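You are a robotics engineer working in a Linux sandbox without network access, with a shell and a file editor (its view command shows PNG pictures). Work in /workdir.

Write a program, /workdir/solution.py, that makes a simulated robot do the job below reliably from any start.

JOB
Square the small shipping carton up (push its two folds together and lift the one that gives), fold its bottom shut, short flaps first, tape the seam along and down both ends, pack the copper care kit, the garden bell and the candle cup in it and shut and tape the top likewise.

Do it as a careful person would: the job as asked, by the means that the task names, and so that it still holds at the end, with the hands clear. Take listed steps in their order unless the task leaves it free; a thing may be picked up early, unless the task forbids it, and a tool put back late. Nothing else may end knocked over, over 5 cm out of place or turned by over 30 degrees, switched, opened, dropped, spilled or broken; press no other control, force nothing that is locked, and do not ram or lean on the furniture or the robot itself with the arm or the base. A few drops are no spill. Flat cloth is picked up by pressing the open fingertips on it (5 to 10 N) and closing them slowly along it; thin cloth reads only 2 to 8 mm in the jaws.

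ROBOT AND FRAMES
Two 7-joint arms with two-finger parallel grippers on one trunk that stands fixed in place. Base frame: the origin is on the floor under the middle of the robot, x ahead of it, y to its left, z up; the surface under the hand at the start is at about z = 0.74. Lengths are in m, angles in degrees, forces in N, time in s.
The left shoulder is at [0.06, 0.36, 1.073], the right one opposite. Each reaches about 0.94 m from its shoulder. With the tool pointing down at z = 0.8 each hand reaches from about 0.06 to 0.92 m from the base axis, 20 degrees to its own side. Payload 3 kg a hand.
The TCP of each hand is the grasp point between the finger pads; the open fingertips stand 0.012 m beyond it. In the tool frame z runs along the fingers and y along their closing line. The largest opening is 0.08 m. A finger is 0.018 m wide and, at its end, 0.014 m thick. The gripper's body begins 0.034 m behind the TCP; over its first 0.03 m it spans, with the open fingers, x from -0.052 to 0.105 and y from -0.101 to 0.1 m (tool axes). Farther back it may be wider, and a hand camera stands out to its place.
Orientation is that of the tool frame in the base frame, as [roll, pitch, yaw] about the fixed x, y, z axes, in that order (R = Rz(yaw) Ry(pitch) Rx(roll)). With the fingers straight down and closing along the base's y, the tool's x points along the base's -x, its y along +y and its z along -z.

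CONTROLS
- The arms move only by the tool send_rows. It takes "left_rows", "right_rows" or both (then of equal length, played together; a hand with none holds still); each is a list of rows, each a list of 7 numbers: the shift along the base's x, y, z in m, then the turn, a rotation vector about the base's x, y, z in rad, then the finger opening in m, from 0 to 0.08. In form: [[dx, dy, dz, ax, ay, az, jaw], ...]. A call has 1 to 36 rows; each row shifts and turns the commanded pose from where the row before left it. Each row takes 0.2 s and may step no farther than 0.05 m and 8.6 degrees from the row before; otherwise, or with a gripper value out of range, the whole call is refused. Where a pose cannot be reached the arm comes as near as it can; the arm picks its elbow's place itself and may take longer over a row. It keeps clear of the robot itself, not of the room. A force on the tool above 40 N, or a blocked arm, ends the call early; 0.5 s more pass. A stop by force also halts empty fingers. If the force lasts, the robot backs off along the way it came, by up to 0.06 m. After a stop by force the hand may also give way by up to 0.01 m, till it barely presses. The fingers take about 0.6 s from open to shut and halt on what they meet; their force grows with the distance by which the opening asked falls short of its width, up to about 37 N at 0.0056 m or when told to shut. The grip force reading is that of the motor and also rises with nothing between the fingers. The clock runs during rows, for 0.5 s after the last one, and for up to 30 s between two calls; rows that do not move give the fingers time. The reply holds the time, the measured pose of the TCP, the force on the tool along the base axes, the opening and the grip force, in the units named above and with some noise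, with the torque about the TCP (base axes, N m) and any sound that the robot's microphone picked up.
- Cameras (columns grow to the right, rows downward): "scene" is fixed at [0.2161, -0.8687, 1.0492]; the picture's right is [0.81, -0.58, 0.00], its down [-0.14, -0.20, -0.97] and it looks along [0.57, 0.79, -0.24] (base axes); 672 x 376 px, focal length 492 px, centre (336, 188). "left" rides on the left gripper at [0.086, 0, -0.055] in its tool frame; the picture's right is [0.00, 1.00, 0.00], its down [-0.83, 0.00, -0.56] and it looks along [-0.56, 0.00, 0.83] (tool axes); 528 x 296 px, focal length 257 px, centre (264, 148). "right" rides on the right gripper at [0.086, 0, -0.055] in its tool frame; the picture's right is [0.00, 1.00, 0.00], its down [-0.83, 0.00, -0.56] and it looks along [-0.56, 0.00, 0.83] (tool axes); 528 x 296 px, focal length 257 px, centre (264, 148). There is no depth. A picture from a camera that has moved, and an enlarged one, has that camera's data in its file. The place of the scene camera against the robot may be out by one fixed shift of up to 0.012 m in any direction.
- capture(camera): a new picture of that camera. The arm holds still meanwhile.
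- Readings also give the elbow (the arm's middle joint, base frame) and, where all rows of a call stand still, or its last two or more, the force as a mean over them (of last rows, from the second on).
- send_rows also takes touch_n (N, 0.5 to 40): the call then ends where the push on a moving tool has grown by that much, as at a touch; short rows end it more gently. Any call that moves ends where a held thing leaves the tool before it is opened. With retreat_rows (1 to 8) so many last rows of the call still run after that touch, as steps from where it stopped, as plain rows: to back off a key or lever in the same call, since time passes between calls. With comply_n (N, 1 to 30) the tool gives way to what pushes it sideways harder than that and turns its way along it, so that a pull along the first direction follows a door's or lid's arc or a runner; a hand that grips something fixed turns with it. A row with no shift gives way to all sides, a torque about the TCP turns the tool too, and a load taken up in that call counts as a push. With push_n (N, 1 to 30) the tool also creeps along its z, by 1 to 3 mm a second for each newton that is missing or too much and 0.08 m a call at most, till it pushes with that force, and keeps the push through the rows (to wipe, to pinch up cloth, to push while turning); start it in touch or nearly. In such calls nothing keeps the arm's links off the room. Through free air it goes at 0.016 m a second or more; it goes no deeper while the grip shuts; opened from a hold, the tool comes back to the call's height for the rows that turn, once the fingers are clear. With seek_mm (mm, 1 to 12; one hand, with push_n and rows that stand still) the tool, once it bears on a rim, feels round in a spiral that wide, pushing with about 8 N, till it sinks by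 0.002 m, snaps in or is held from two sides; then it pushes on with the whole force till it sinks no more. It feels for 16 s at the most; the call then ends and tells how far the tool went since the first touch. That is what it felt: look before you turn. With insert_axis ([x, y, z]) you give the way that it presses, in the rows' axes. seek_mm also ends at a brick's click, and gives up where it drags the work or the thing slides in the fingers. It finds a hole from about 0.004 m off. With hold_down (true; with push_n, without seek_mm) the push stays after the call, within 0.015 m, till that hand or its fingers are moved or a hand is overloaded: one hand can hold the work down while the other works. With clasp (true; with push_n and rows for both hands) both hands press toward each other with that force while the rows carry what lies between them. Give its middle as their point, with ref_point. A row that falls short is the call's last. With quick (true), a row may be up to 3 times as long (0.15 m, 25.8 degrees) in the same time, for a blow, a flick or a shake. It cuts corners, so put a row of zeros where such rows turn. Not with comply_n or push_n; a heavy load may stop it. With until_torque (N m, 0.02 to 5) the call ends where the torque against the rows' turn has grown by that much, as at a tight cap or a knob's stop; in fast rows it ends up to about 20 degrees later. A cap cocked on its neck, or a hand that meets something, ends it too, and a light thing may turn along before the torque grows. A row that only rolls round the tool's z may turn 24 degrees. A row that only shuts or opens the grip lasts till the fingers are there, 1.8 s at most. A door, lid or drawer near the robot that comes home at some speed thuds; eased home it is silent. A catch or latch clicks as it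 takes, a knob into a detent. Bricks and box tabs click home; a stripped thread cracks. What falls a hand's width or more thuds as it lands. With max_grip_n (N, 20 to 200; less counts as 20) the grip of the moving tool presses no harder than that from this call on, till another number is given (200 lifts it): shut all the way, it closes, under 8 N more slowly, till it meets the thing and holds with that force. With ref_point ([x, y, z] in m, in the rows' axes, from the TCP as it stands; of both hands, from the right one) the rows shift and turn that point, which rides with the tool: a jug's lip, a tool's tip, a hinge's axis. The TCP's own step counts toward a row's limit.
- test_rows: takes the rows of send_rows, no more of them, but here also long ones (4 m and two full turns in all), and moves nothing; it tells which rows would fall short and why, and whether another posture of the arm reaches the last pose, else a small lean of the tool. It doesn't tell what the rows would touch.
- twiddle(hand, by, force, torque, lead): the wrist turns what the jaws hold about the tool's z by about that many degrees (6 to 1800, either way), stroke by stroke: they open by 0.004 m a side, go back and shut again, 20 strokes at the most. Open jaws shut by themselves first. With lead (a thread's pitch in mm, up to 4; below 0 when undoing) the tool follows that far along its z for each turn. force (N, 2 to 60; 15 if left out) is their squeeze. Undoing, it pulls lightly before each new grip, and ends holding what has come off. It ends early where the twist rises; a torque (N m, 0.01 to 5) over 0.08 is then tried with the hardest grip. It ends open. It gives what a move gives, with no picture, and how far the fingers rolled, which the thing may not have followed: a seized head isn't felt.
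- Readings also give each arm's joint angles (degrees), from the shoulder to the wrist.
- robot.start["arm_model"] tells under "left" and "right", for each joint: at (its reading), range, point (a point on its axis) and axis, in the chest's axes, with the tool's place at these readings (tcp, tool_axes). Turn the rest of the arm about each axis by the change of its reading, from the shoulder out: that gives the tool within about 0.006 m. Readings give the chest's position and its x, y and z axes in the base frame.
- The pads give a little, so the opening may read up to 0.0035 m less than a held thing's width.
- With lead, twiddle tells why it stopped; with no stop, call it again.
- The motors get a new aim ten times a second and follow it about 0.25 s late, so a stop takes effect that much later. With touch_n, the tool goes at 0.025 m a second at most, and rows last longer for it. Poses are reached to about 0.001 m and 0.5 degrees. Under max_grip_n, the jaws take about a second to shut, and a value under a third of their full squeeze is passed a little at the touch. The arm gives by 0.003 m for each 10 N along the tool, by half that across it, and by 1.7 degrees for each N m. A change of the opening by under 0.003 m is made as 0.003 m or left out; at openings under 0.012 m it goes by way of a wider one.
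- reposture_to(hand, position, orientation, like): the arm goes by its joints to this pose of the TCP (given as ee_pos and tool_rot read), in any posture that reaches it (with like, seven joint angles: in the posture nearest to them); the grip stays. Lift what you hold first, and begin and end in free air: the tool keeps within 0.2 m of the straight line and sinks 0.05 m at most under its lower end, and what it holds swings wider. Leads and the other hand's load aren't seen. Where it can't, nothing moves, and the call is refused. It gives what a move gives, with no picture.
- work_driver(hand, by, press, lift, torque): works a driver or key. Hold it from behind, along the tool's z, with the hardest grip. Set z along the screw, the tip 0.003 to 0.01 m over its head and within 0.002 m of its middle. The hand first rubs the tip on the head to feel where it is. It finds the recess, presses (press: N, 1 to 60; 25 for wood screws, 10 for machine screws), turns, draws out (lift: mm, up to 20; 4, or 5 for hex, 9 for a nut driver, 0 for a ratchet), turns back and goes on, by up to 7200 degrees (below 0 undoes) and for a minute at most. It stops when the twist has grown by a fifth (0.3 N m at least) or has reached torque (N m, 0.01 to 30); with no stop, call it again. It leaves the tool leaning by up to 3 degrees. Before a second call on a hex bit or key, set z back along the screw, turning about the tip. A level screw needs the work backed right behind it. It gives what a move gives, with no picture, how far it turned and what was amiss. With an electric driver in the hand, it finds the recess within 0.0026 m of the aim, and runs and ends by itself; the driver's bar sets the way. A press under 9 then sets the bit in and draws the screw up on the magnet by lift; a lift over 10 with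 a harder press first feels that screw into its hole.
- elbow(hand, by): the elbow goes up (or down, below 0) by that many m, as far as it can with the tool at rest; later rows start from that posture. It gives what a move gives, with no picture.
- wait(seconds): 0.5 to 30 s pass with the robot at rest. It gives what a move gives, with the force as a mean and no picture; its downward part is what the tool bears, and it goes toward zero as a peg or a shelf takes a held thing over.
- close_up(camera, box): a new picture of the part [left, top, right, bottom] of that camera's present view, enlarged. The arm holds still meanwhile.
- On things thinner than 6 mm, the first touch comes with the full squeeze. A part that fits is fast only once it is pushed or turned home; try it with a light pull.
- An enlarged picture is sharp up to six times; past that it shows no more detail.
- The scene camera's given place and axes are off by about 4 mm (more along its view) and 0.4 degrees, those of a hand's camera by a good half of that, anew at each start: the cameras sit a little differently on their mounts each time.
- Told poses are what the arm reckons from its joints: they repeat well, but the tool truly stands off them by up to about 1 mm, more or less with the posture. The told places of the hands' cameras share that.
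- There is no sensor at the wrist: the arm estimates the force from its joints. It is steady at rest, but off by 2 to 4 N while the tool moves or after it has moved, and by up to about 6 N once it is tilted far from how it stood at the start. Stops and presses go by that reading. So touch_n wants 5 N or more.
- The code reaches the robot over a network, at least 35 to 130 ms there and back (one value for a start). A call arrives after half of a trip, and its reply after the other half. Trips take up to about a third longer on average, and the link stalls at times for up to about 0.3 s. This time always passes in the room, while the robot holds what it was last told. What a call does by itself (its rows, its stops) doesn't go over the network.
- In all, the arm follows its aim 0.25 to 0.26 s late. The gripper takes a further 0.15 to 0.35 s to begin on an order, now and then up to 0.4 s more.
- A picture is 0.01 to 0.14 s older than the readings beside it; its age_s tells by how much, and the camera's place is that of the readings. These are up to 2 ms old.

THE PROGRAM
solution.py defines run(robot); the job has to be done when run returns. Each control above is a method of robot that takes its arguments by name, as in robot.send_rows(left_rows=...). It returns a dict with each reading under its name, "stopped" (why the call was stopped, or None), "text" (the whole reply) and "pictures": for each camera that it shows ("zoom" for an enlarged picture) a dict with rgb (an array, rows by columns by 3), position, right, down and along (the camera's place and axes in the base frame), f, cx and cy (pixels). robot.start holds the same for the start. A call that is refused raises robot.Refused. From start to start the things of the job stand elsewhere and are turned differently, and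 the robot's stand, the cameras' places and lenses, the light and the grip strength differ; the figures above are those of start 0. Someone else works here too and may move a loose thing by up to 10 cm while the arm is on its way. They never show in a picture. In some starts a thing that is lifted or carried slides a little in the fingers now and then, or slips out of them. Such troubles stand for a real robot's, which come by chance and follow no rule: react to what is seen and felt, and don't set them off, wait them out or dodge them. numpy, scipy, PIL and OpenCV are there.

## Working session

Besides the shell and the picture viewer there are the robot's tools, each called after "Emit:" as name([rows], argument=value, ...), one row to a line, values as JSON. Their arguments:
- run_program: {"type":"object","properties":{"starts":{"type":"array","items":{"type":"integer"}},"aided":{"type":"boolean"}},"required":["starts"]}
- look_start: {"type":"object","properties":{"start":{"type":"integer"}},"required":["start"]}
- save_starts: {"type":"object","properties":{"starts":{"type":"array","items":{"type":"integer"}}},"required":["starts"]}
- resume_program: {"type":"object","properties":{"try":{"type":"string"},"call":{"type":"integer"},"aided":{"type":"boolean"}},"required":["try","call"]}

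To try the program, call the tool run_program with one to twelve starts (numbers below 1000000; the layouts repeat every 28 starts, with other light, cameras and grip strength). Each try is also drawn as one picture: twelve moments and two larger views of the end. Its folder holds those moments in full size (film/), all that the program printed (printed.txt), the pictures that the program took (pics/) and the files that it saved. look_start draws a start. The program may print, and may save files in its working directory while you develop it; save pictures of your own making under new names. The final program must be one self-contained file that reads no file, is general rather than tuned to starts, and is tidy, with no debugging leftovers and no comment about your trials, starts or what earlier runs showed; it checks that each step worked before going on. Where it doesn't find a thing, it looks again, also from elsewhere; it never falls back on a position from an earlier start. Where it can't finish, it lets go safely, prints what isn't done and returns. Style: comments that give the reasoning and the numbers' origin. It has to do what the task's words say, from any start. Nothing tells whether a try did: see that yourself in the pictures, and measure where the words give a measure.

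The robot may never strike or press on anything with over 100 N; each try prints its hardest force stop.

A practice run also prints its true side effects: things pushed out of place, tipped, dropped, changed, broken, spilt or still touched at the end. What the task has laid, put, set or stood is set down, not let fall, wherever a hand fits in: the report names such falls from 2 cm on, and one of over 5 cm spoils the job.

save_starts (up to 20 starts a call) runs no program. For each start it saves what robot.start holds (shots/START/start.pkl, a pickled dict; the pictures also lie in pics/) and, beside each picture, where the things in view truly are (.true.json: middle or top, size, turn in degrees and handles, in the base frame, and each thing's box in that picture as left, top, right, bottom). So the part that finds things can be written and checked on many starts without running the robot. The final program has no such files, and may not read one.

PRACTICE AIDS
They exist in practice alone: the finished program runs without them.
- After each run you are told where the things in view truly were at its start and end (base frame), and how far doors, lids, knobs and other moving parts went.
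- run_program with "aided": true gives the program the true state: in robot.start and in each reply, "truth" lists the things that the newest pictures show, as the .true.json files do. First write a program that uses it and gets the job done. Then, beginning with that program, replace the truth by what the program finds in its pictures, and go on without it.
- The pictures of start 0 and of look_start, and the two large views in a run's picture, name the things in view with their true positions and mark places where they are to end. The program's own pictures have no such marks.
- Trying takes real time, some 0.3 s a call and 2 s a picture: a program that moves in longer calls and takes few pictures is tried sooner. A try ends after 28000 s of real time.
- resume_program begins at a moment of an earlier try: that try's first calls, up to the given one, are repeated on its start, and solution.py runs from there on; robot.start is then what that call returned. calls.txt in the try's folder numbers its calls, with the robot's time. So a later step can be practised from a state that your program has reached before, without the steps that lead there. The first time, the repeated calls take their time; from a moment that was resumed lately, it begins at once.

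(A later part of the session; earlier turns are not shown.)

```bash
        # Folded card springs back by some 40 degrees, so it is held that far past square.
        arms.move(right=[arc(110, -0.006), arc(126, -0.006)], speed=0.1)
        arms.wait(20)
        arms.move(right=[arc(110, -0.003), arc(90, 0), arc(70, 0.02), arc(70, 0.1)], speed=0.12)
        self.rest()
        self.look_at_box(Box("lying", middle + 0.03 * box.along, box.yaw, -5.0))

    # ----- moving the box --------------------------------------------------------------
    def turn_between_hands(self, start, axis, half, goal, steps):
        """Clasp two opposite walls with the open fingertips and roll the box about the
        line between them (azimuth `axis`), carrying the middle of that line from `start`
        to `goal` and the line itself onto y. Steps are (roll, tilt, height), where tilt
        raises the wrists over the line."""
        def pose(hand, step, gap, rise=0.0):
            roll, tilt, height = steps[step]
            share = np.clip((step % len(steps) - 1) / (len(steps) - 3), 0, 1)
            yaw = axis + share * wrap(90 - axis)
            R = rot(heading(yaw), roll) @ leaning(yaw if hand == "left" else yaw + 180, tilt - 90)
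            out = SIDE[hand] * (half + gap + 0.009 * abs(sin(tilt)))
            p = start + share * (goal - start) + out * heading(yaw) + (height + rise) * EZ
            return tip_pose(p, R, 0.05, TIP_MIDDLE)

        squeeze = -0.0035      # about 8 N, which the walls bear
        self.approach(pose, [(0, 0.05, 0.2), (0, 0.03, 0.06)])
        self.both(pose, [(0, 0.015)], 0.1)
        self.both(pose, [(0, squeeze)], 0.02)
        self.both(pose, [(step, squeeze) for step in range(1, len(steps) - 1)], 0.1)
        self.both(pose, [(-1, squeeze)], 0.04)
        self.both(pose, [(-1, 0.015)], 0.03)
        self.both(pose, [(-1, 0.025, 0.05), (-1, 0.06, 0.2)], 0.2)
        self.rest()

    def stand_up(self):
        """Stand the tube on its far end, so that the bottom flaps point up."""
        box = self.box
        if box.stance == "lying":
            up = 0.10                                   # keeps the hands' bars over the goods
            over_middle = up - (HALF_SHORT + BOARD / 2)
            start = box.centre + over_middle * np.tan(np.radians(box.shear)) * box.along
            # The corners are 0.164 m from the line between the hands.
            heights = ((0, up), (0, 0.14), (22, 0.175), (45, 0.18), (68, 0.175), (90, 0.155), (90, 0.1315))
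            self.turn_between_hands(start, box.yaw, HALF_LONG + BOARD / 2, WORK + over_middle * EX,
                                    [(roll - 38, 35, height) for roll, height in heights])
            if self.look_at_box(Box("inverted", WORK, 90.0)).stance == "lying":
                raise Trouble("the tube is still lying")

    def turn_over(self):
        """Roll the box over onto its taped bottom. The hands start tilted up and, being
        upside down by then, end tilted the other way."""
        box = self.box
        steps = [(0, 35, 0.093), (0, 35, 0.13), (20, 25, 0.17), (45, 14, 0.19), (90, 0, 0.2),
                 (135, -14, 0.19), (160, -22, 0.17), (180, -28, 0.13), (180, -28, 0.098)]
        # The box has the same outline either way up; the tape tells which it is.
        if self.tape_on_top():
            self.turn_between_hands(box.centre, box.yaw + 90, HALF_SHORT + BOARD / 2, WORK, steps)
        self.look_at_box(Box("upright", WORK, 0.0, -box.shear))
        if self.tape_on_top():
            self.box = self.box._replace(stance="inverted", flaps=(90.0,) * 4)
            raise Trouble("the box has not turned over")

    def tape_on_top(self):
        top = self.box._replace(stance="inverted")
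        band = [np.array([top.point(x, y, 0) for x in (-0.1, 0.1) for y in (-0.012, 0.012)])]
        # The shaded inside of the open box is of a like hue, but far darker.
        return max(view.share(band, "tape") for view in self.eyes.shoot(*HANDS)) > 0.6

    def swivel(self, yaw):
        """Bring the standing box to the work place at `yaw` (0 or 90), holding it by the
        long flap on its right or far side."""
        arms = self.arms
        for _ in range(3):
            box = self.box
            turn, lean = wrap(yaw - box.yaw), np.clip(box.flaps[3], -25, 25)
            if abs(turn) < 5 and np.linalg.norm(box.centre - WORK) < 0.018:
                return

            def pose(t, rise=0.0, jaw=None):
                now = box._replace(centre=box.centre + t * (WORK - box.centre), yaw=box.yaw + t * turn)
                # The flap stays as the fingers hold it; it is left leaning out, so that the
                # short flaps can swing past it.
                angle = lean + min(1.0, 3 * t) * (-6 - lean)
                p = now.point(0, -HALF_SHORT + 0.062 * sin(angle), 0.062 * cos(angle) + rise)
                return Pose(p, rot(now.along, -angle) @ leaning(now.yaw + 180), jaw)

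            arms.fly(right=pose(0, 0.06, 0.05))
            self.confirm_box()
            arms.move(right=pose(0), speed=0.08)
            if not 0.001 < arms.grip("right", 0.0) < 0.01:
                raise Trouble("the fingers missed the long flap")
            self.box = box._replace(yaw=box.yaw + turn / 2)       # should it stop on the way
            arms.move(right=[pose(t) for t in np.arange(1, 7) / 6], speed=0.1, turn=25)
            arms.grip("right", 0.04)
            arms.move(right=pose(1, 0.06))
            self.rest("right")
            self.look_at_box(box._replace(centre=WORK, yaw=yaw, flaps=(*box.flaps[:3], -6.0)))
        raise Trouble("the box does not follow its flap")

    # ----- flaps -----------------------------------------------------------------------
    def fold_short_flaps(self):
        """With the seam along y, each hand pushes a short flap in and down with one finger
        and then draws it toward its wall. Bent to 160 degrees it springs back to about level."""
        def pose(hand, inside, up):
            # `inside`: the pad of the inner finger from the wall. The hands are moved a
            # little away from their cameras, which must clear the near long flap.
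            along = SIDE[hand] * (HALF_LONG - BOARD / 2 - inside + OPEN / 2)
            return tip_pose(self.box.point(along, 0.012, up - BOARD), leaning(self.box.yaw + 90), OPEN, TIP_MIDDLE)

        self.swivel(90)
        for hold in (5, 15, 25):
            self.approach(pose, [(-0.035, 0.13)])
            self.both(pose, [(-0.035, 0.055)], 0.1)
            self.both(pose, [(0, 0.055), (0.02, 0.04), (0.02, 0), (0.019, -0.036)], 0.06)
            self.both(pose, [(0.011, -0.036)], 0.03)
            self.arms.wait(hold)
            self.both(pose, [(0.02, -0.036), (0.02, 0.0), (0.01, 0.06), (0.0, 0.13)], 0.06)
            self.rest()
            box = self.look_at_box(self.box._replace(flaps=(95.0, 95.0, *self.box.flaps[2:])))
            # Under 87 degrees they would catch the long flaps.
            if min(box.flaps[:2]) > 60 and min(self.eyes.short_flap_angles(self.eyes.views, box)) > 87:
                return
        raise Trouble("the short flaps do not stay down")

    def at_long_flap(self, hand, inside, up, lean=45):
        """With the seam along x: both fingertips of a hand `inside` the long wall on its
        side and `up` from the hinge, the hand leaning in from outside."""
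        point = self.box.point(0, SIDE[hand] * (FLAP - inside), up)
        return tip_pose(point, leaning(self.box.yaw + 90 * SIDE[hand], -lean), 0.06)

    def with_long_flaps(self, angle):
        return self.box._replace(flaps=(*self.box.flaps[:2], angle, angle))

    def spread_long_flaps(self):
        """Bend the long flaps out to 120 degrees; they stay at about 60, out of the hand's way."""
        def pose(hand, inside, up):
            return self.at_long_flap(hand, inside, up, 25)

        self.approach(pose, [(0, 0.13)])
        self.both(pose, [(0.013, 0.087), (0.026, 0.054)], 0.1)
        self.both(pose, [(-0.02, 0.052), (-0.045, 0.03), (-0.053, 0.002), (-0.046, -0.026)], 0.08)
        self.both(pose, [(-0.05, 0.002), (-0.04, 0.037), (-0.02, 0.062), (-0.02, 0.12)], 0.1)
        self.rest()
        if max(self.look_at_box(self.with_long_flaps(-60.0)).flaps[2:]) > -45:
            raise Trouble("the long flaps do not stay spread")

    def raise_long_flaps(self):
        """Push the spread flaps 43 degrees past upright. They spring back to lean in a little,
        into the short flaps' way, so they are then nudged out to 20 degrees."""
        pose = self.at_long_flap
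        self.rest()
        if min(self.look_at_box().flaps[2:]) < -25:
            self.approach(pose, [(-0.1, 0.12)])
            self.both(pose, [(-0.1, 0.03, 50), (-0.085, 0.005, 60)], 0.15)
            self.both(pose, [(-0.05, 0.012, 60), (-0.03, 0.03, 60), (-0.005, 0.05, 50), (0.025, 0.04), (0.029, 0.037)], 0.08)
            self.both(pose, [(0.01, 0.05), (-0.03, 0.06), (-0.04, 0.11, 35)], 0.1)
            self.box = self.with_long_flaps(7.0)
        self.approach(pose, [(0.008, 0.12, 25)])
        self.both(pose, [(0.021, 0.087, 25), (0.034, 0.054, 25), (-0.003, 0.054, 25)], 0.08)
        self.both(pose, [(0.025, 0.06, 25), (0.008, 0.13, 25)], 0.08)
        self.rest()
        if not all(-25 < angle < 1 for angle in self.look_at_box(self.with_long_flaps(-8.0)).flaps[2:]):
            raise Trouble("the long flaps do not stand up")

    def fold_long_flaps(self):
        """Fold both long flaps flat at once, so that the light box does not tip. After
        10 s they spring back to about 45 degrees, where one hand can cover both."""
        pose = self.at_long_flap
        if self.box.flaps[3] < 25:
            self.swivel(0)
        self.approach(pose, [(-0.06, 0.12)])
        self.both(pose, [(-0.045, 0.05)], 0.1)
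        if self.both(pose, [(-0.005, 0.05), (0.025, 0.04), (0.045, 0.02)], 0.05, touch=15):
            raise Trouble("something is in the long flaps' way")
        self.both(pose, [(0.05, 0.003), (0.05, 0.0)], 0.025)
        self.arms.wait(10)
        self.both(pose, [(0.045, 0.025), (0.01, 0.05), (-0.03, 0.09)], 0.06)
        self.rest()
        if min(self.look_at_box(self.with_long_flaps(45.0)).flaps[2:]) < 33:
            raise Trouble("the long flaps spring back too far")

    # ----- tape ------------------------------------------------------------------------
    def seal(self):
        box = self.box
        # The far wall is near the end of the right arm's reach.
        if box.centre[0] > WORK[0] + 0.008 or np.linalg.norm(box.centre - WORK) > 0.03 or abs(box.yaw) > 6:
            low = box.hinge - 0.04
            self.turn_between_hands(box.centre, box.yaw + 90, HALF_SHORT + BOARD / 2, WORK,
                                    [(0, 35, low + rise) for rise in (0, 0.012, 0.012, 0.001)])
            self.look_at_box()
        self.hold_seam()
        self.take_gun()
        stuck_to_far_wall = self.tape()
        self.put_gun_back()
        self.rest()
        box = self.look_at_box(self.box)
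        self.arms.fly(left=view_pose(box.point(-0.08, 0, 0), -10, 45, 0.34))
        taped = self.eyes.is_taped(*self.eyes.shoot("left"), box)
        self.rest("left")
        if not (taped and stuck_to_far_wall):
            raise Trouble("the strip does not reach from wall to wall")

    def hold_seam(self):
        """The left hand holds both long flaps down near their near end, a finger on each."""
        def pose(up, jaw):
            return tip_pose(self.box.point(-0.08, 0, up), leaning(self.box.yaw + 180, -30), jaw)

        self.arms.fly(left=pose(0.1, OPEN))
        self.confirm_box()
        self.arms.move(left=[pose(0.03, OPEN), pose(0.012, 0.07)], speed=0.05)
        self.arms.move(left=[pose(0.003, 0.06), pose(-0.008, 0.06)], speed=0.012)
        self.box = self.with_long_flaps(90.0)
        self.confirm_box()

    def take_gun(self):
        arms = self.arms

        def grasp(up):
            return Pose(self.gun.place(GUN_GRIP.p) + up * EZ, self.gun.R @ GUN_GRIP.R, 0.05)

        self.gun = self.search(self.eyes.find_gun, "right")
        arms.fly(right=grasp(0.1))
        self.gun = self.eyes.find_gun(self.eyes.shoot("right"))
        arms.move(right=[grasp(0.1), grasp(0.04)], speed=0.12)
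        if arms.move(right=grasp(0), touch=12):
            raise Trouble("a finger came down on the gun")
        arms.grip("right", 0.0)
        self.taken_from["right"] = grasp(0)
        if not self.holds("right") or arms.gap("right") > 0.026 or np.abs(self.grip_on_gun().p - GUN_GRIP.p).max() > 0.006:
            self.taken_from.pop("right", None)
            raise Trouble("the fingers missed the gun's handle")
        arms.move(right=arms.shifted("right", 0.12 * EZ), speed=0.06)

    def grip_on_gun(self):
        """Where the tool now is in the gun's frame. The camera tells a slide to within
        2 mm and 1.5 degrees, so less than that is taken for none."""
        slide = self.eyes.find_slide(GUN_GRIP)
        along, across, turn = np.where(np.abs(slide) > (0.003, 0.002, 1.6), slide, 0.0)
        return Pose(GUN_GRIP.p - rot(EY, -turn) @ vec(along, 0, across), rot(EY, -turn) @ GUN_GRIP.R)

    def put_gun_back(self):
        if not self.holds("right"):
            return
        arms, grip = self.arms, self.grip_on_gun()
        p, R = self.gun.place(grip.p), self.gun.R @ grip.R
        # Its nose hangs 0.19 m under the fingers at first.
        if arms.aim["right"].p[1] > -0.38:
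            arms.fly(right=[Pose(at_height(arms.aim["right"].p, max(arms.aim["right"].p[2], 1.15))),
                            Pose(vec(0.55, -0.4, 1.15))])
        arms.fly(right=Pose(p + 0.15 * EZ, R))
        arms.move(right=Pose(p + 0.02 * EZ), speed=0.1)
        arms.move(right=Pose(p + 0.0005 * EZ), touch=8)
        arms.grip("right", 0.05)
        del self.taken_from["right"]
        arms.move(right=Pose(p + 0.15 * EZ))

    def tape(self):
        """Run the roller up the far wall, along the seam and down the near wall. The tape
        sticks from 4 N on, and then rips audibly off the roll. Returns whether it was
        heard to on the far wall, which the cameras cannot get behind."""
        arms, box = self.arms, self.box
        grip, sunk = GUN_GRIP, 0.0

        def roller(along, up, nose=0.0):
            """The roller's axle in the box's directions, from the top of the shut flaps.
            The gun points down, its nose `nose` degrees ahead of the handle."""
            forward = sin(nose) * box.along - cos(nose) * EZ
            R = np.column_stack([forward, np.cross(-box.across, forward), -box.across])
            return Pose(box.point(along, 0, BOARD + up - sunk) + R @ (grip.p - ROLLER_AT), R @ grip.R)

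        def roll(*steps, speed=0.03):
            arms.heard = ""
            arms.move(right=[roller(*step) for step in steps], speed=speed, turn=20)
            return arms.heard

        # Over the far wall the arm would be stretched too far, so the gun comes from the side.
        beside = roller(0.134, -0.051)
        arms.fly(right=[Pose(vec(0.68, -0.42, 1.08)), Pose(vec(0.74, -0.33, 1.1), beside.R),
                        Pose(beside.p - 0.14 * EY - 0.01 * EX)])
        grip = self.grip_on_gun()
        if np.linalg.norm(rotvec(grip.R @ GUN_GRIP.R.T)) > np.radians(8) or np.abs(grip.p - GUN_GRIP.p).max() > 0.012:
            raise Trouble("the gun has slid in the fingers")
        roll((0.134, -0.051), speed=0.1)
        # The roller meets the wall at 0.126 m, and the gun gives by 2 mm for each newton.
        # The push has to keep growing, for jaws that were prised open do not spring back.
        heard = roll((0.112, -0.051, -5), speed=0.02)
        heard += roll((0.104, -0.004, -6))
        # The roller is lifted over the edge, where it would catch; the tape bridges the gap.
        heard += roll((0.108, 0.006, -5), (0.108, 0.016, -2), (0.102, 0.015))
        free = arms.force("right")[2]
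        for _ in range(4):
            roll((0.1, 0.006), speed=0.015)
            missing = 9 - (arms.force("right")[2] - free)
            if abs(missing) < 3:
                break
            sunk += missing / 2500        # the flaps and the arm give by 0.4 mm per newton
        roll((0.02, 0.006))
        # The tape now holds the far half, and the left hand moves out of the gun's lane.
        beside = leaning(box.yaw + 90, -40)
        arms.move(left=arms.shifted("left", vec(-0.03, 0, 0.05)))
        arms.fly(left=[arms.shifted("left", 0.1 * EY), tip_pose(box.point(0.02, 0.06, 0.035), beside, 0.06)])
        arms.move(left=tip_pose(box.point(0.02, 0.06, 0.008), beside), speed=0.05)
        arms.move(left=tip_pose(box.point(0.02, 0.06, -0.0075), beside), speed=0.012)
        roll((-0.108, 0.006))
        # Round the near edge the gun swings until it points at the wall, clear of the edge.
        roll((-0.122, 0.007, 15), (-0.131, 0.0, 35), (-0.132, -0.01, 60), (-0.131, -0.016, 82))
        roll((-0.118, -0.016, 82), speed=0.015)
        roll((-0.117, -0.046, 82))
        # Backing off pulls the tape over the blade.
        roll((-0.135, -0.046, 70), (-0.15, -0.046, 45), (-0.19, -0.046, 25), (-0.21, 0.0, 10), (-0.2, 0.07, 10), speed=0.08)
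        arms.move(left=arms.shifted("left", vec(0, 0.05, 0.06)))
        self.rest("left")
        return "rip" in heard and "snap" not in heard


def run(robot):
    job = Job(robot)
    steps = job.steps()
    for index, (name, step) in enumerate(steps):
        if not job.attempt(name, step):
            print("Not done: " + ", ".join(name for name, _ in steps[index:]) + ".")
            return
    print("The goods are packed and the carton is taped at both ends.")
E
rm src/e_job.py; python3 - <<'E'
s=open('src/c_things.py').read()
s=s.replace('''    @property
    def along(self):''','''    @property
    def is_flat(self):
        return self.shear < -80

    @property
    def along(self):''',1)
open('src/c_things.py','w').write(s)
s=open('src/d_2_eyes.py').read()
a=s.index('    def find_box'); b=s.index('    @staticmethod\n    def has_moved')
s=s[:a]+'''    def find_box(self, views, guesses):
        """The first of the guesses that can be made to fit well, else the best one."""
        best, top = None, 0.55
        for guess in guesses:
            box, met = self.fit_box(views, guess)
            if met > top:
                best, top = box, met
            if top > 0.75:
                break
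        self.met = top
        if best is None:
            raise Trouble("the carton is not in sight")
        return best

    @staticmethod
    def fit_box(views, guess):
        def box(x):
            return moved(guess, x)._replace(shear=x[3], flaps=tuple(x[4:]))

        def score(x):
            # A flap inside the others' outline is taken to be as expected.
            return overlap(views, box(x).shape(), "brown") - 3 * np.abs(x[4:] - guess.flaps).sum()

        standing = guess.stance != "lying"
        x = np.r_[guess.centre[:2], guess.yaw, guess.shear, guess.flaps]
        x = climb(score, x, (0.04, 0.04, 16, 4 if standing else 24, 0, 0, 0, 0))
        for index in range(4, 8) if standing else ():
            x = max((np.where(np.arange(8) == index, angle, x) for angle in (x[index], *range(-90, 100, 10))), key=score)
        x = climb(score, x, (0.008, 0.008, 4, 4, 0, 0, 0, 0))
        x, met = fit(views, lambda x: {"brown": box(x).shape()}, x, [0.01, 0.01, 4, 4] + [12 if standing else 2] * 4)
        return box(x), met

'''+s[b:]
s=s.replace('''        self.white = {}

    def shoot(self, *hands):
        views = []
''','''        self.white = {}
        self.views = []         # the newest ones

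    def shoot(self, *hands):
        views = self.views = []
''')
open('src/d_2_eyes.py','w').write(s)
E
cat > vis/t11.py <<'E'
exec(open('/workdir/vis/lib.py').read())
for run,src,ns in (('067_start22',None,(127,128,175,176,188,189,358,359)),('066','051',(161,162,174,175,341,342))):
    r=calibrated(run,src)
    for n in ns:
        v=r.view(n); top=Box('inverted' if n<300 else 'upright',vec(0.681,-0.098,TABLE),0.0); band=[np.array([top.point(x, y, 0) for x in (-0.1, 0.1) for y in (-0.012, 0.012)])]; A=v.draw(band)>0
        print(n,v.hand,round(v.share(band,'orange'),2),*[fm(np.percentile(i[A],(10,50,90)),2) for i in (v.warm,v.green,v.light)])
E
python3 vis/t11.py
```

```text
127 left 0.0 (0.46 0.48 0.49) (0.05 0.05 0.06) (-0.16 -0.07 -0.04)
128 right 0.0 (0.47 0.50 0.53) (0.00 0.02 0.04) (-0.61 -0.57 -0.48)
175 left 1.0 (1.13 1.26 1.34) (0.15 0.20 0.24) (-0.47 -0.42 -0.40)
176 right 0.93 (0.98 1.09 1.19) (0.09 0.13 0.17) (-0.32 -0.27 -0.24)
188 left 0.0 (0.43 0.46 0.53) (0.03 0.04 0.06) (-1.30 -0.49 -0.22)
189 right 0.58 (0.45 0.85 1.06) (0.03 0.11 0.18) (-1.86 -1.34 -0.38)
358 left 1.0 (1.18 1.28 1.36) (0.17 0.21 0.24) (-0.44 -0.42 -0.40)
359 right 0.98 (1.04 1.13 1.23) (0.11 0.15 0.19) (-0.28 -0.26 -0.24)
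161 left 1.0 (1.12 1.25 1.32) (0.15 0.21 0.24) (-0.48 -0.40 -0.36)
162 right 1.0 (1.00 1.11 1.21) (0.13 0.17 0.21) (-0.42 -0.35 -0.33)
174 left 0.0 (0.44 0.47 0.53) (0.03 0.04 0.07) (-1.31 -0.61 -0.37)
175 right 0.59 (0.46 0.83 0.99) (0.06 0.11 0.16) (-1.89 -1.44 -0.42)
341 left 1.0 (1.18 1.27 1.35) (0.18 0.22 0.25) (-0.49 -0.45 -0.43)
342 right 1.0 (1.08 1.17 1.25) (0.16 0.19 0.23) (-0.39 -0.37 -0.35)
```

```bash
cd /workdir && ls && wc -l src/*.py && cat tools/build.py && cat src/dev.py
```

```text
__pycache__
ex
pics
runs
shots
solution.py
src
src_truth
start0
tools
v
vis
   84 src/a_head.py
  173 src/b_arms.py
  126 src/c_things.py
  195 src/d_1_views.py
  286 src/d_2_eyes.py
  112 src/dev.py
  109 src/e_1_plan.py
  696 src/e_2_job.py
 1781 total
#!/usr/bin/env python3
"""build.py [truth] [stop=N] [from=RUN:STEP] [final]"""
import sys,glob,pickle,base64,os
os.chdir('/workdir'); a=sys.argv[1:]; DEV={}
for x in a:
    if x.startswith('stop='): DEV['stop']=int(x[5:])
    elif x.startswith('from='):
        r,i=x[5:].split(':'); d=glob.glob(f'runs/{r}*')[0]; st=pickle.load(open(d+'/dev.pkl','rb'))['states'][int(i)]
        DEV['state']=base64.b64encode(pickle.dumps(st)).decode(); print('resume',os.path.basename(d),'call',st['n'])
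    elif x.startswith('exp='): EXP=open(x[4:]).read(); DEV['exp']=True
    elif '=' in x: DEV[x.split('=')[0]]=eval(x.split('=')[1])
    else: DEV[x]=True
s=''.join(open(f).read() for f in sorted(glob.glob('src/[a-y]_*.py')))
if not DEV.get('final'): s+=f'\nDEV={DEV!r}\n'+open('src/dev.py').read()
if DEV.get('exp'): s+=EXP
compile(s,'solution.py','exec'); open('solution.py','w').write(s)

# ======================= development only =======================
import pickle, base64, traceback, sys
np.set_printoptions(precision=4, suppress=True, linewidth=200)
LOG = open('log.txt', 'w')
def log(*a): print(*a, file=LOG, flush=True)
def fm(v, n=1): return '(' + ' '.join(f'{x:.{n}f}' for x in v) + ')'
class Spy:
    """counts calls, logs readings, keeps the truth"""
    def __init__(s, robot, n0):
        s.r = robot; s.start = robot.start; s.Refused = robot.Refused; s.n = n0; s.truth = {}; s.shots = []; s.step = ''; s.job = None; s.fresh = {}
    def __getattr__(s, name):
        f = getattr(s.r, name)
        def call(**kw):
            s.n += 1
            r = f(**kw)
            fr = sys._getframe(1); who = []
            while fr:
                if isinstance(fr.f_locals.get('self'), Job) and fr.f_code.co_name not in ('both', 'both_fly', '<lambda>'): who.append(f'{fr.f_code.co_name}:{fr.f_lineno}')
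                fr = fr.f_back
            who = who[0] if who else ''
            for t in r.get('truth') or []:
                k = t['name'].replace('small shipping carton', 'c').strip(); s.truth[k] = t; s.fresh[k] = s.n
            if name in ('capture', 'close_up'):
                a = s.job.arms
                s.shots.append(dict(n=s.n, cam=kw['camera'], step=s.step, who=who, truth=r.get('truth'), poses={h: tuple(a.pose(h)) for h in HANDS}))
            elif 'left_ee_pos' in r:
                hs = [h for h in HANDS if h + '_rows' in kw or kw.get('hand') == h] or HANDS
                extra = [l for l in r['text'].split('\n') if not l.startswith(('left_', 'right_', 'chest', 'time', 'left joints', 'right joints', 'stops so far'))]
                if name != 'test_rows':
                    log(f"{s.n} [{r['time']:.0f}] {who}", *[f"{h[0].upper()} p{fm(r[h+'_ee_pos'],3)} F{fm(r[h+'_ft_force'],0)} {'T'+fm(r[h+'_torque'],2)+' ' if DEV.get('T') else ''}g{r[h+'_finger_gap']*1000:.1f}{'/%.0f' % r[h+'_grip_force'] if DEV.get('T') else ''} q{fm(r[h+'_joint angles'],0)}" for h in hs], ' | '.join(extra)[:300])
            return r
        return call
NAMES = {'kit': 'copper care kit', 'bell': 'garden bell', 'cup': 'candle cup'}
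def true_flat(T):
    t = T['c']; yaw = wrap(t['yaw'] + 180)
    return Box('lying', at_height(vec(*t['centre']) - 0.075 * heading(yaw), TABLE), yaw, FLAT_SHEAR)
def true_box(T, guess):
    F = vec(*T['c']['centre']); yaw = guess.yaw + wrap(T['c']['yaw'] - guess.yaw, 180)
    s = heading(yaw); n = EZ if guess.stance == 'lying' else heading(yaw + 90)
    toleft = -heading(T['c']['yaw'])
    W = {k: vec(*T[f'c {k} wall']['centre']) for k in ('left', 'right', 'back') if f'c {k} wall' in T}
    th = next((T[f'c {k} wall']['now'] if k != 'back' else 180 - T[f'c {k} wall']['now'] for k in W), 90.0)
    sg = np.sign(((next(iter(W.values())) if W else guess.centre + 0.07 * EZ) - F) @ n)
    lp = sg * n * sin(th) - toleft * cos(th)
    cs = [F + HALF_SHORT * lp] + [w + {'left': -HALF_LONG * toleft, 'right': HALF_LONG * toleft, 'back': -HALF_SHORT * lp}[k] for k, w in W.items()]
    c = np.mean(cs, 0); shear = np.degrees(np.arcsin(sg * lp @ s))
    end = 'top' if guess.stance == 'upright' else 'bottom'
    names = ['left', 'right'][::int(np.sign(toleft @ s))] + ['back', 'front'][::int(sg)]
    return Box(guess.stance, at_height(c, TABLE), yaw, shear, tuple(T.get(f'c {w} {end} flap', {}).get('now', g) for w, g in zip(names, guess.flaps)))
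def true_good(T, name):
    t = T[NAMES[name]]
    return Good(name, at_height(t['centre'], TABLE), t['yaw'] if name == 'kit' else 0.0)
def true_gun(T):
    t = T['red tape gun']; return Gun(vec(*t['handles'][0]), rot(EZ, t['yaw']))
def sbox(b): return f'{b.stance} {fm(b.centre[:2],4)} yaw {b.yaw:.1f} shear {b.shear:.1f} flaps {fm(b.flaps,0)}'
class TruthEyes:
    def __init__(s, robot, arms): s.r = robot; s.arms = arms; s.mount = None
    def shoot(s, *hands): return [s.r.capture(camera=h) for h in hands]
    def need(s, *keys):
        if 'c' not in s.r.truth and keys[0] == 'c':
            s.r.capture(camera='scene')
            if 'c' not in s.r.truth: s.arms.fly(right=view_pose(vec(0.72, -0.25, 0.74), 0, 22, 0.4)); s.shoot('right')
        if any(s.r.n - s.r.fresh.get(k, -99) > 1 for k in keys): s.r.capture(camera='scene')
        for k in keys:
            if s.r.n - s.r.fresh.get(k, -99) > 7: log('   STALE', k)
        return s.r.truth
    def find_table(s, pics): return 0.56, s.find_flat(pics).centre[1] + 0.075 + 0.52
    def find_flat(s, pics, guess=None):
        f = true_flat(s.need('c')); log('   flat', f); return f
    calibrate = find_flat
    def confirm_flat(s, pics, guess): pass
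    def confirm_box(s, pics, guess): pass
    def find_box(s, pics, guess):
        s.need('c'); T = {k: t for k, t in s.r.truth.items() if s.r.n - s.r.fresh[k] < 4 or k == 'c'}; b = true_box(T, guess); log('   box', sbox(b), 'tilt', T['c']['tilt']); return b
    def find_good(s, name, pics, guess=None):
        T = s.need(NAMES[name]); g = true_good(T, name); log('   good', g.name, g.centre, g.yaw, T[NAMES[name]]['tilt']); return g
    def find_gun(s, pics, guess=None):
        if 'red tape gun' not in s.r.truth:
            s.arms.fly(right=view_pose(vec(0.72, -0.6, 0.74), 0, 22, 0.4)); s.shoot('right')
        return true_gun(s.need('red tape gun'))
    def find_grip(s, pics, guess):
        t = s.need('red tape gun')['red tape gun']; p, R, _ = s.arms.pose('right'); G = R @ guess.R.T; o = p - G @ guess.p
        log('   grip H', (G.T @ (vec(*t['handles'][0]) - o) * 1000).round(1), 'C', (G.T @ (vec(*t['centre']) - o) * 1000).round(1)); return guess
def plain(v):
    if hasattr(v, '_fields'): return ('NT', type(v).__name__, [plain(x) for x in v])
    if isinstance(v, dict): return {k: plain(x) for k, x in v.items()}
    return v
def unplain(v):
    if isinstance(v, tuple) and len(v) == 3 and isinstance(v[0], str) and v[0] == 'NT': return globals()[v[1]](*[unplain(x) for x in v[2]])
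    if isinstance(v, dict): return {k: unplain(x) for k, x in v.items()}
    return v
if DEV.get('truth'): Eyes = TruthEyes
def run(robot):
    st = pickle.loads(base64.b64decode(DEV['state'])) if DEV.get('state') else None
    spy = Spy(robot, st['n'] if st else 0); job = spy.job = Job(spy); states = {}
    if st:
        job.__dict__.update(unplain(st['job'])); job.eyes.mount = st['mount']
        for h in HANDS: job.arms.aim[h] = job.arms.aim[h]._replace(jaw=st['jaw'][h])
    try:
        if DEV.get('exp'):
            spy.n = DEV.get('n', spy.n); i = -1; experiment(job, spy)
        for i, (name, step) in enumerate(job.steps()):
            if DEV.get('exp') or st and i < st['i']: continue
            states[i] = dict(i=i, n=spy.n, mount=job.eyes.mount, jaw={h: job.arms.aim[h].jaw for h in HANDS}, job=plain({k: v for k, v in job.__dict__.items() if k not in ('arms', 'eyes')}))
            if i >= DEV.get('stop', 99): break
            spy.step = f'{i} {name}'; log(f'== {i} {name} (call {spy.n})')
            step()
        print('ok', i, 'calls', spy.n)
    except Exception as e:
        print('FAILED', spy.step, 'call', spy.n, repr(e)[:150]); log(traceback.format_exc())
    pickle.dump(dict(states=states, shots=spy.shots), open('dev.pkl', 'wb'))
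```

```bash
cd /workdir && cat src/a_head.py src/b_arms.py
```

```text
"""Set up a flat shipping carton, tape its bottom, pack three things, tape its top.

The work is done at one place in front of the robot that both arms reach well:
  1. the goods are parked to the left of that place and the flat carton is slid onto it,
  2. the carton is squared into a tube and stood on its top flaps,
  3. the bottom, now uppermost, is folded (short flaps first) and taped,
  4. the box is turned over and packed, and the top is folded and taped the same way.
Things are found by fitting their known shapes to the hand cameras' pictures. Every step
looks first and checks afterwards, and is repeated if the check fails.

Lengths are in m, angles in degrees, all in the robot's base frame unless said otherwise.
"""
from collections import namedtuple

import cv2
import numpy as np
from scipy.spatial.transform import Rotation

# ---------------------------------------------------------------------------------------
# Geometry
# ---------------------------------------------------------------------------------------
EX, EY, EZ = np.eye(3)
DOWN = np.diag([-1.0, 1.0, -1.0])   # fingers down, closing along y, camera toward the robot
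TABLE = 0.74                        # height of the table top


def vec(*values):
    return np.array(values, float)


def unit(v):
    return v / np.linalg.norm(v)


def sin(degrees):
    return np.sin(np.radians(degrees))


def cos(degrees):
    return np.cos(np.radians(degrees))


def wrap(angle, period=360.0):
    """The equivalent angle that is nearest to zero."""
    return (angle + period / 2) % period - period / 2


def heading(degrees):
    return vec(cos(degrees), sin(degrees), 0)


def azimuth(v):
    return np.degrees(np.arctan2(v[1], v[0]))


def at_height(p, z):
    return vec(p[0], p[1], z)


def rot(axis, degrees):
    return Rotation.from_rotvec(unit(axis) * np.radians(degrees)).as_matrix()


def rotvec(R):
    return Rotation.from_matrix(R).as_rotvec()


def matrix(rotation_vector):
    return Rotation.from_rotvec(rotation_vector).as_matrix()


def leaning(toward, lean=0.0):
    """Tool axes with the camera on the side `toward` (an azimuth) and the fingers tilted
    from straight down by `lean` to that side, which lifts the camera."""
    return rot(EZ, toward) @ rot(EY, -lean) @ np.diag([1.0, -1.0, -1.0])


class Trouble(Exception):
    """A step did not go as planned. It may be tried again."""


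class GiveUp(Exception):
    """A step cannot be made to work."""


# ---------------------------------------------------------------------------------------
# Arms
# ---------------------------------------------------------------------------------------
Pose = namedtuple("Pose", "p R jaw", defaults=(None, None))   # None: stays as it is
HANDS = ("left", "right")
SIDE = {"left": 1, "right": -1}
OPEN = 0.08
CAMERA_AT = vec(0.086, 0, -0.055)          # hand camera, tool frame
CAMERA_ALONG = unit(vec(-0.56, 0, 0.83))
# Fingers are 18 mm wide and end 12 mm beyond the TCP, so these are the two edges of their
# ends. A tool that leans touches with one of them.
TIP_CAMERA_SIDE = vec(0.009, 0, 0.012)
TIP_FAR_SIDE = vec(-0.009, 0, 0.012)
TIP_MIDDLE = vec(0, 0, 0.012)
# The last joint spans 328 degrees. As a twist about the vertical from DOWN, the middle of
# that span is here; a hand must not be turned through the side opposite to it.
TWIST_MIDDLE = {"left": -60.0, "right": 60.0}


def tip_pose(point, R, jaw=None, tip=TIP_CAMERA_SIDE):
    """The pose that puts an edge of the fingertips at `point`."""
    return Pose(point - R @ tip, R, jaw)


def view_pose(target, turn, slant, distance):
    """The pose from which the hand camera sees `target` in the middle of its picture,
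    `slant` off the vertical, looking toward the azimuth `turn`."""
    R = rot(EZ, turn) @ rot(EY, 34.0 - slant) @ DOWN      # the camera is mounted at 34 degrees
    return Pose(target - R @ (CAMERA_ALONG * distance + CAMERA_AT), R, OPEN)


def swing_twist(hand, R):
    """Split a tool orientation into its lean (a rotation vector) and its twist."""
    axis = np.cross(-EZ, R[:, 2])
    size = np.linalg.norm(axis)
    swing = axis / max(size, 1e-9) * np.arctan2(size, -R[2, 2])
    twist = azimuth((matrix(swing).T @ R @ DOWN.T)[:, 0])
    return swing, TWIST_MIDDLE[hand] + wrap(twist - TWIST_MIDDLE[hand])


class Arms:
    """Turns absolute poses into the robot's relative rows, and failures into Trouble."""

    def __init__(self, robot):
        self.robot = robot
        self.reading = robot.start
        self.heard = ""
        self.aim = {}
        for hand in HANDS:
            self.aim[hand] = self.pose(hand)

    def pose(self, hand):
        angles = self.reading[hand + "_tool_rot"]
        return Pose(vec(*self.reading[hand + "_ee_pos"]),
                    Rotation.from_euler("xyz", angles, degrees=True).as_matrix(),
                    self.gap(hand))

    def gap(self, hand):
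        return min(max(self.reading[hand + "_finger_gap"], 0.0), OPEN)

    def force(self, hand):
        return vec(*self.reading[hand + "_ft_force"])

    def _aim_from_reading(self, hands):
        for hand in hands:
            self.aim[hand] = self.pose(hand)._replace(jaw=self.aim[hand].jaw)

    def _filled(self, pose, before):
        return Pose(*(old if new is None else new for new, old in zip(pose, before)))

    def move(self, speed=0.2, turn=35.0, touch=None, **ways):
        """Move in straight lines through `left=` and/or `right=`, each a Pose or a list
        of them (lists of equal length are played together). Speeds are in m/s and deg/s.
        With `touch` (N) the move ends at a contact; returns whether it did."""
        ways = {h: [way] if isinstance(way, Pose) else way for h, way in ways.items()}
        rows = {hand: [] for hand in ways}
        now = {hand: self.aim[hand] for hand in ways}
        for poses in zip(*ways.values()):
            goal = {h: self._filled(pose, now[h]) for h, pose in zip(ways, poses)}
            step = {h: np.r_[goal[h].p - now[h].p, rotvec(goal[h].R @ now[h].R.T)] for h in ways}
            # A row lasts 0.2 s and may go 0.05 m and 8.6 degrees.
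            count = max(max(np.linalg.norm(s[:3]) / min(0.2 * speed, 0.049),
                            np.degrees(np.linalg.norm(s[3:])) / min(0.2 * turn, 8.4))
                        for s in step.values())
            count = max(1, int(np.ceil(count - 1e-6)))
            for hand in ways:
                rows[hand] += [[*map(float, step[hand] / count), float(goal[hand].jaw)]] * count
            now = goal
        options = {} if touch is None else {"touch_n": touch}
        for first in range(0, len(next(iter(rows.values()))), 36):
            part = {hand: rows[hand][first:first + 36] for hand in ways}
            try:
                reply = self.robot.send_rows(**{h + "_rows": part[h] for h in ways}, **options)
            except self.robot.Refused as refusal:
                raise Trouble(f"a move was refused ({refusal})")
            self.reading = reply
            self.heard += "".join(line for line in reply["text"].splitlines() if "heard" in line)
            for hand in ways:
                p, R, jaw = self.aim[hand]
                for row in part[hand]:
                    p, R, jaw = p + row[:3], matrix(row[3:6]) @ R, row[6]
                self.aim[hand] = Pose(p, R, jaw)
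            if reply["stopped"] or "out of reach" in reply["text"]:
                self._aim_from_reading(ways)
                reason = reply["stopped"] or "a pose was out of reach"
                if touch is not None and "touch" in reason:
                    return True
                raise Trouble(reason)
        return False

    def _legs(self, ways):
        """Cut free-air moves into legs along which lean and twist change evenly and
        apart, so that the wrist takes the way round that its last joint allows."""
        ways = {h: [way] if isinstance(way, Pose) else way for h, way in ways.items()}
        legs = {hand: [] for hand in ways}
        now = {hand: self.aim[hand] for hand in ways}
        for poses in zip(*ways.values()):
            goal = {h: self._filled(pose, now[h]) for h, pose in zip(ways, poses)}
            ends = {h: (*swing_twist(h, now[h].R), *swing_twist(h, goal[h].R)) for h in ways}
            count = 1 + int(max(abs(e[3] - e[1]) for e in ends.values()) / 33)
            for hand, (swing0, twist0, swing1, twist1) in ends.items():
                for t in np.arange(1, count + 1) / count:
                    lean = matrix(swing0 + t * (swing1 - swing0))
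                    R = lean @ rot(EZ, twist0 + t * (twist1 - twist0)) @ DOWN
                    p = now[hand].p + t * (goal[hand].p - now[hand].p)
                    legs[hand].append(Pose(p, R, goal[hand].jaw))
            now = goal
        return legs

    def fly(self, speed=0.24, **ways):
        """Like move, but through free air. On arrival the aim is set to the measured
        pose, which clears any offset that earlier stops have left."""
        # Two rows at rest let the arm catch up with its aim before it is read.
        legs = {hand: way + way[-1:] * 2 for hand, way in self._legs(ways).items()}
        self.move(speed=speed, turn=42, **legs)
        self._aim_from_reading(ways)

    def can_fly(self, hand, way):
        rows, now = [], self.aim[hand]
        for pose in self._legs({hand: way})[hand]:
            rows.append([*map(float, np.r_[pose.p - now.p, rotvec(pose.R @ now.R.T)]), OPEN])
            now = pose
        try:
            return "every row is in reach" in self.robot.test_rows(**{hand + "_rows": rows})["text"]
        except self.robot.Refused:
            return False

    def shifted(self, hand, by, jaw=None):
        return Pose(self.aim[hand].p + by, None, jaw)

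    def grip(self, hand, jaw):
        """Open or shut the fingers and return their opening once they have come to rest."""
        self.move(**{hand: [Pose(None, None, jaw)] * 3})
        return self.gap(hand)

    def wait(self, seconds):
        self.reading = self.robot.wait(seconds=seconds)

    def take_posture(self, hand, joints):
        """The elbow drifts with every move. Bring it back, the hand staying where it is."""
        if np.abs(vec(*self.reading[hand + "_joint angles"]) - joints).max() > 8:
            try:
                self.reading = self.robot.reposture_to(
                    hand=hand, position=self.reading[hand + "_ee_pos"],
                    orientation=self.reading[hand + "_tool_rot"], like=list(joints))
            except self.robot.Refused:
                self.raise_elbow(hand)
            self._aim_from_reading([hand])

    def raise_elbow(self, hand):
        self.reading = self.robot.elbow(hand=hand, by=0.3)
```

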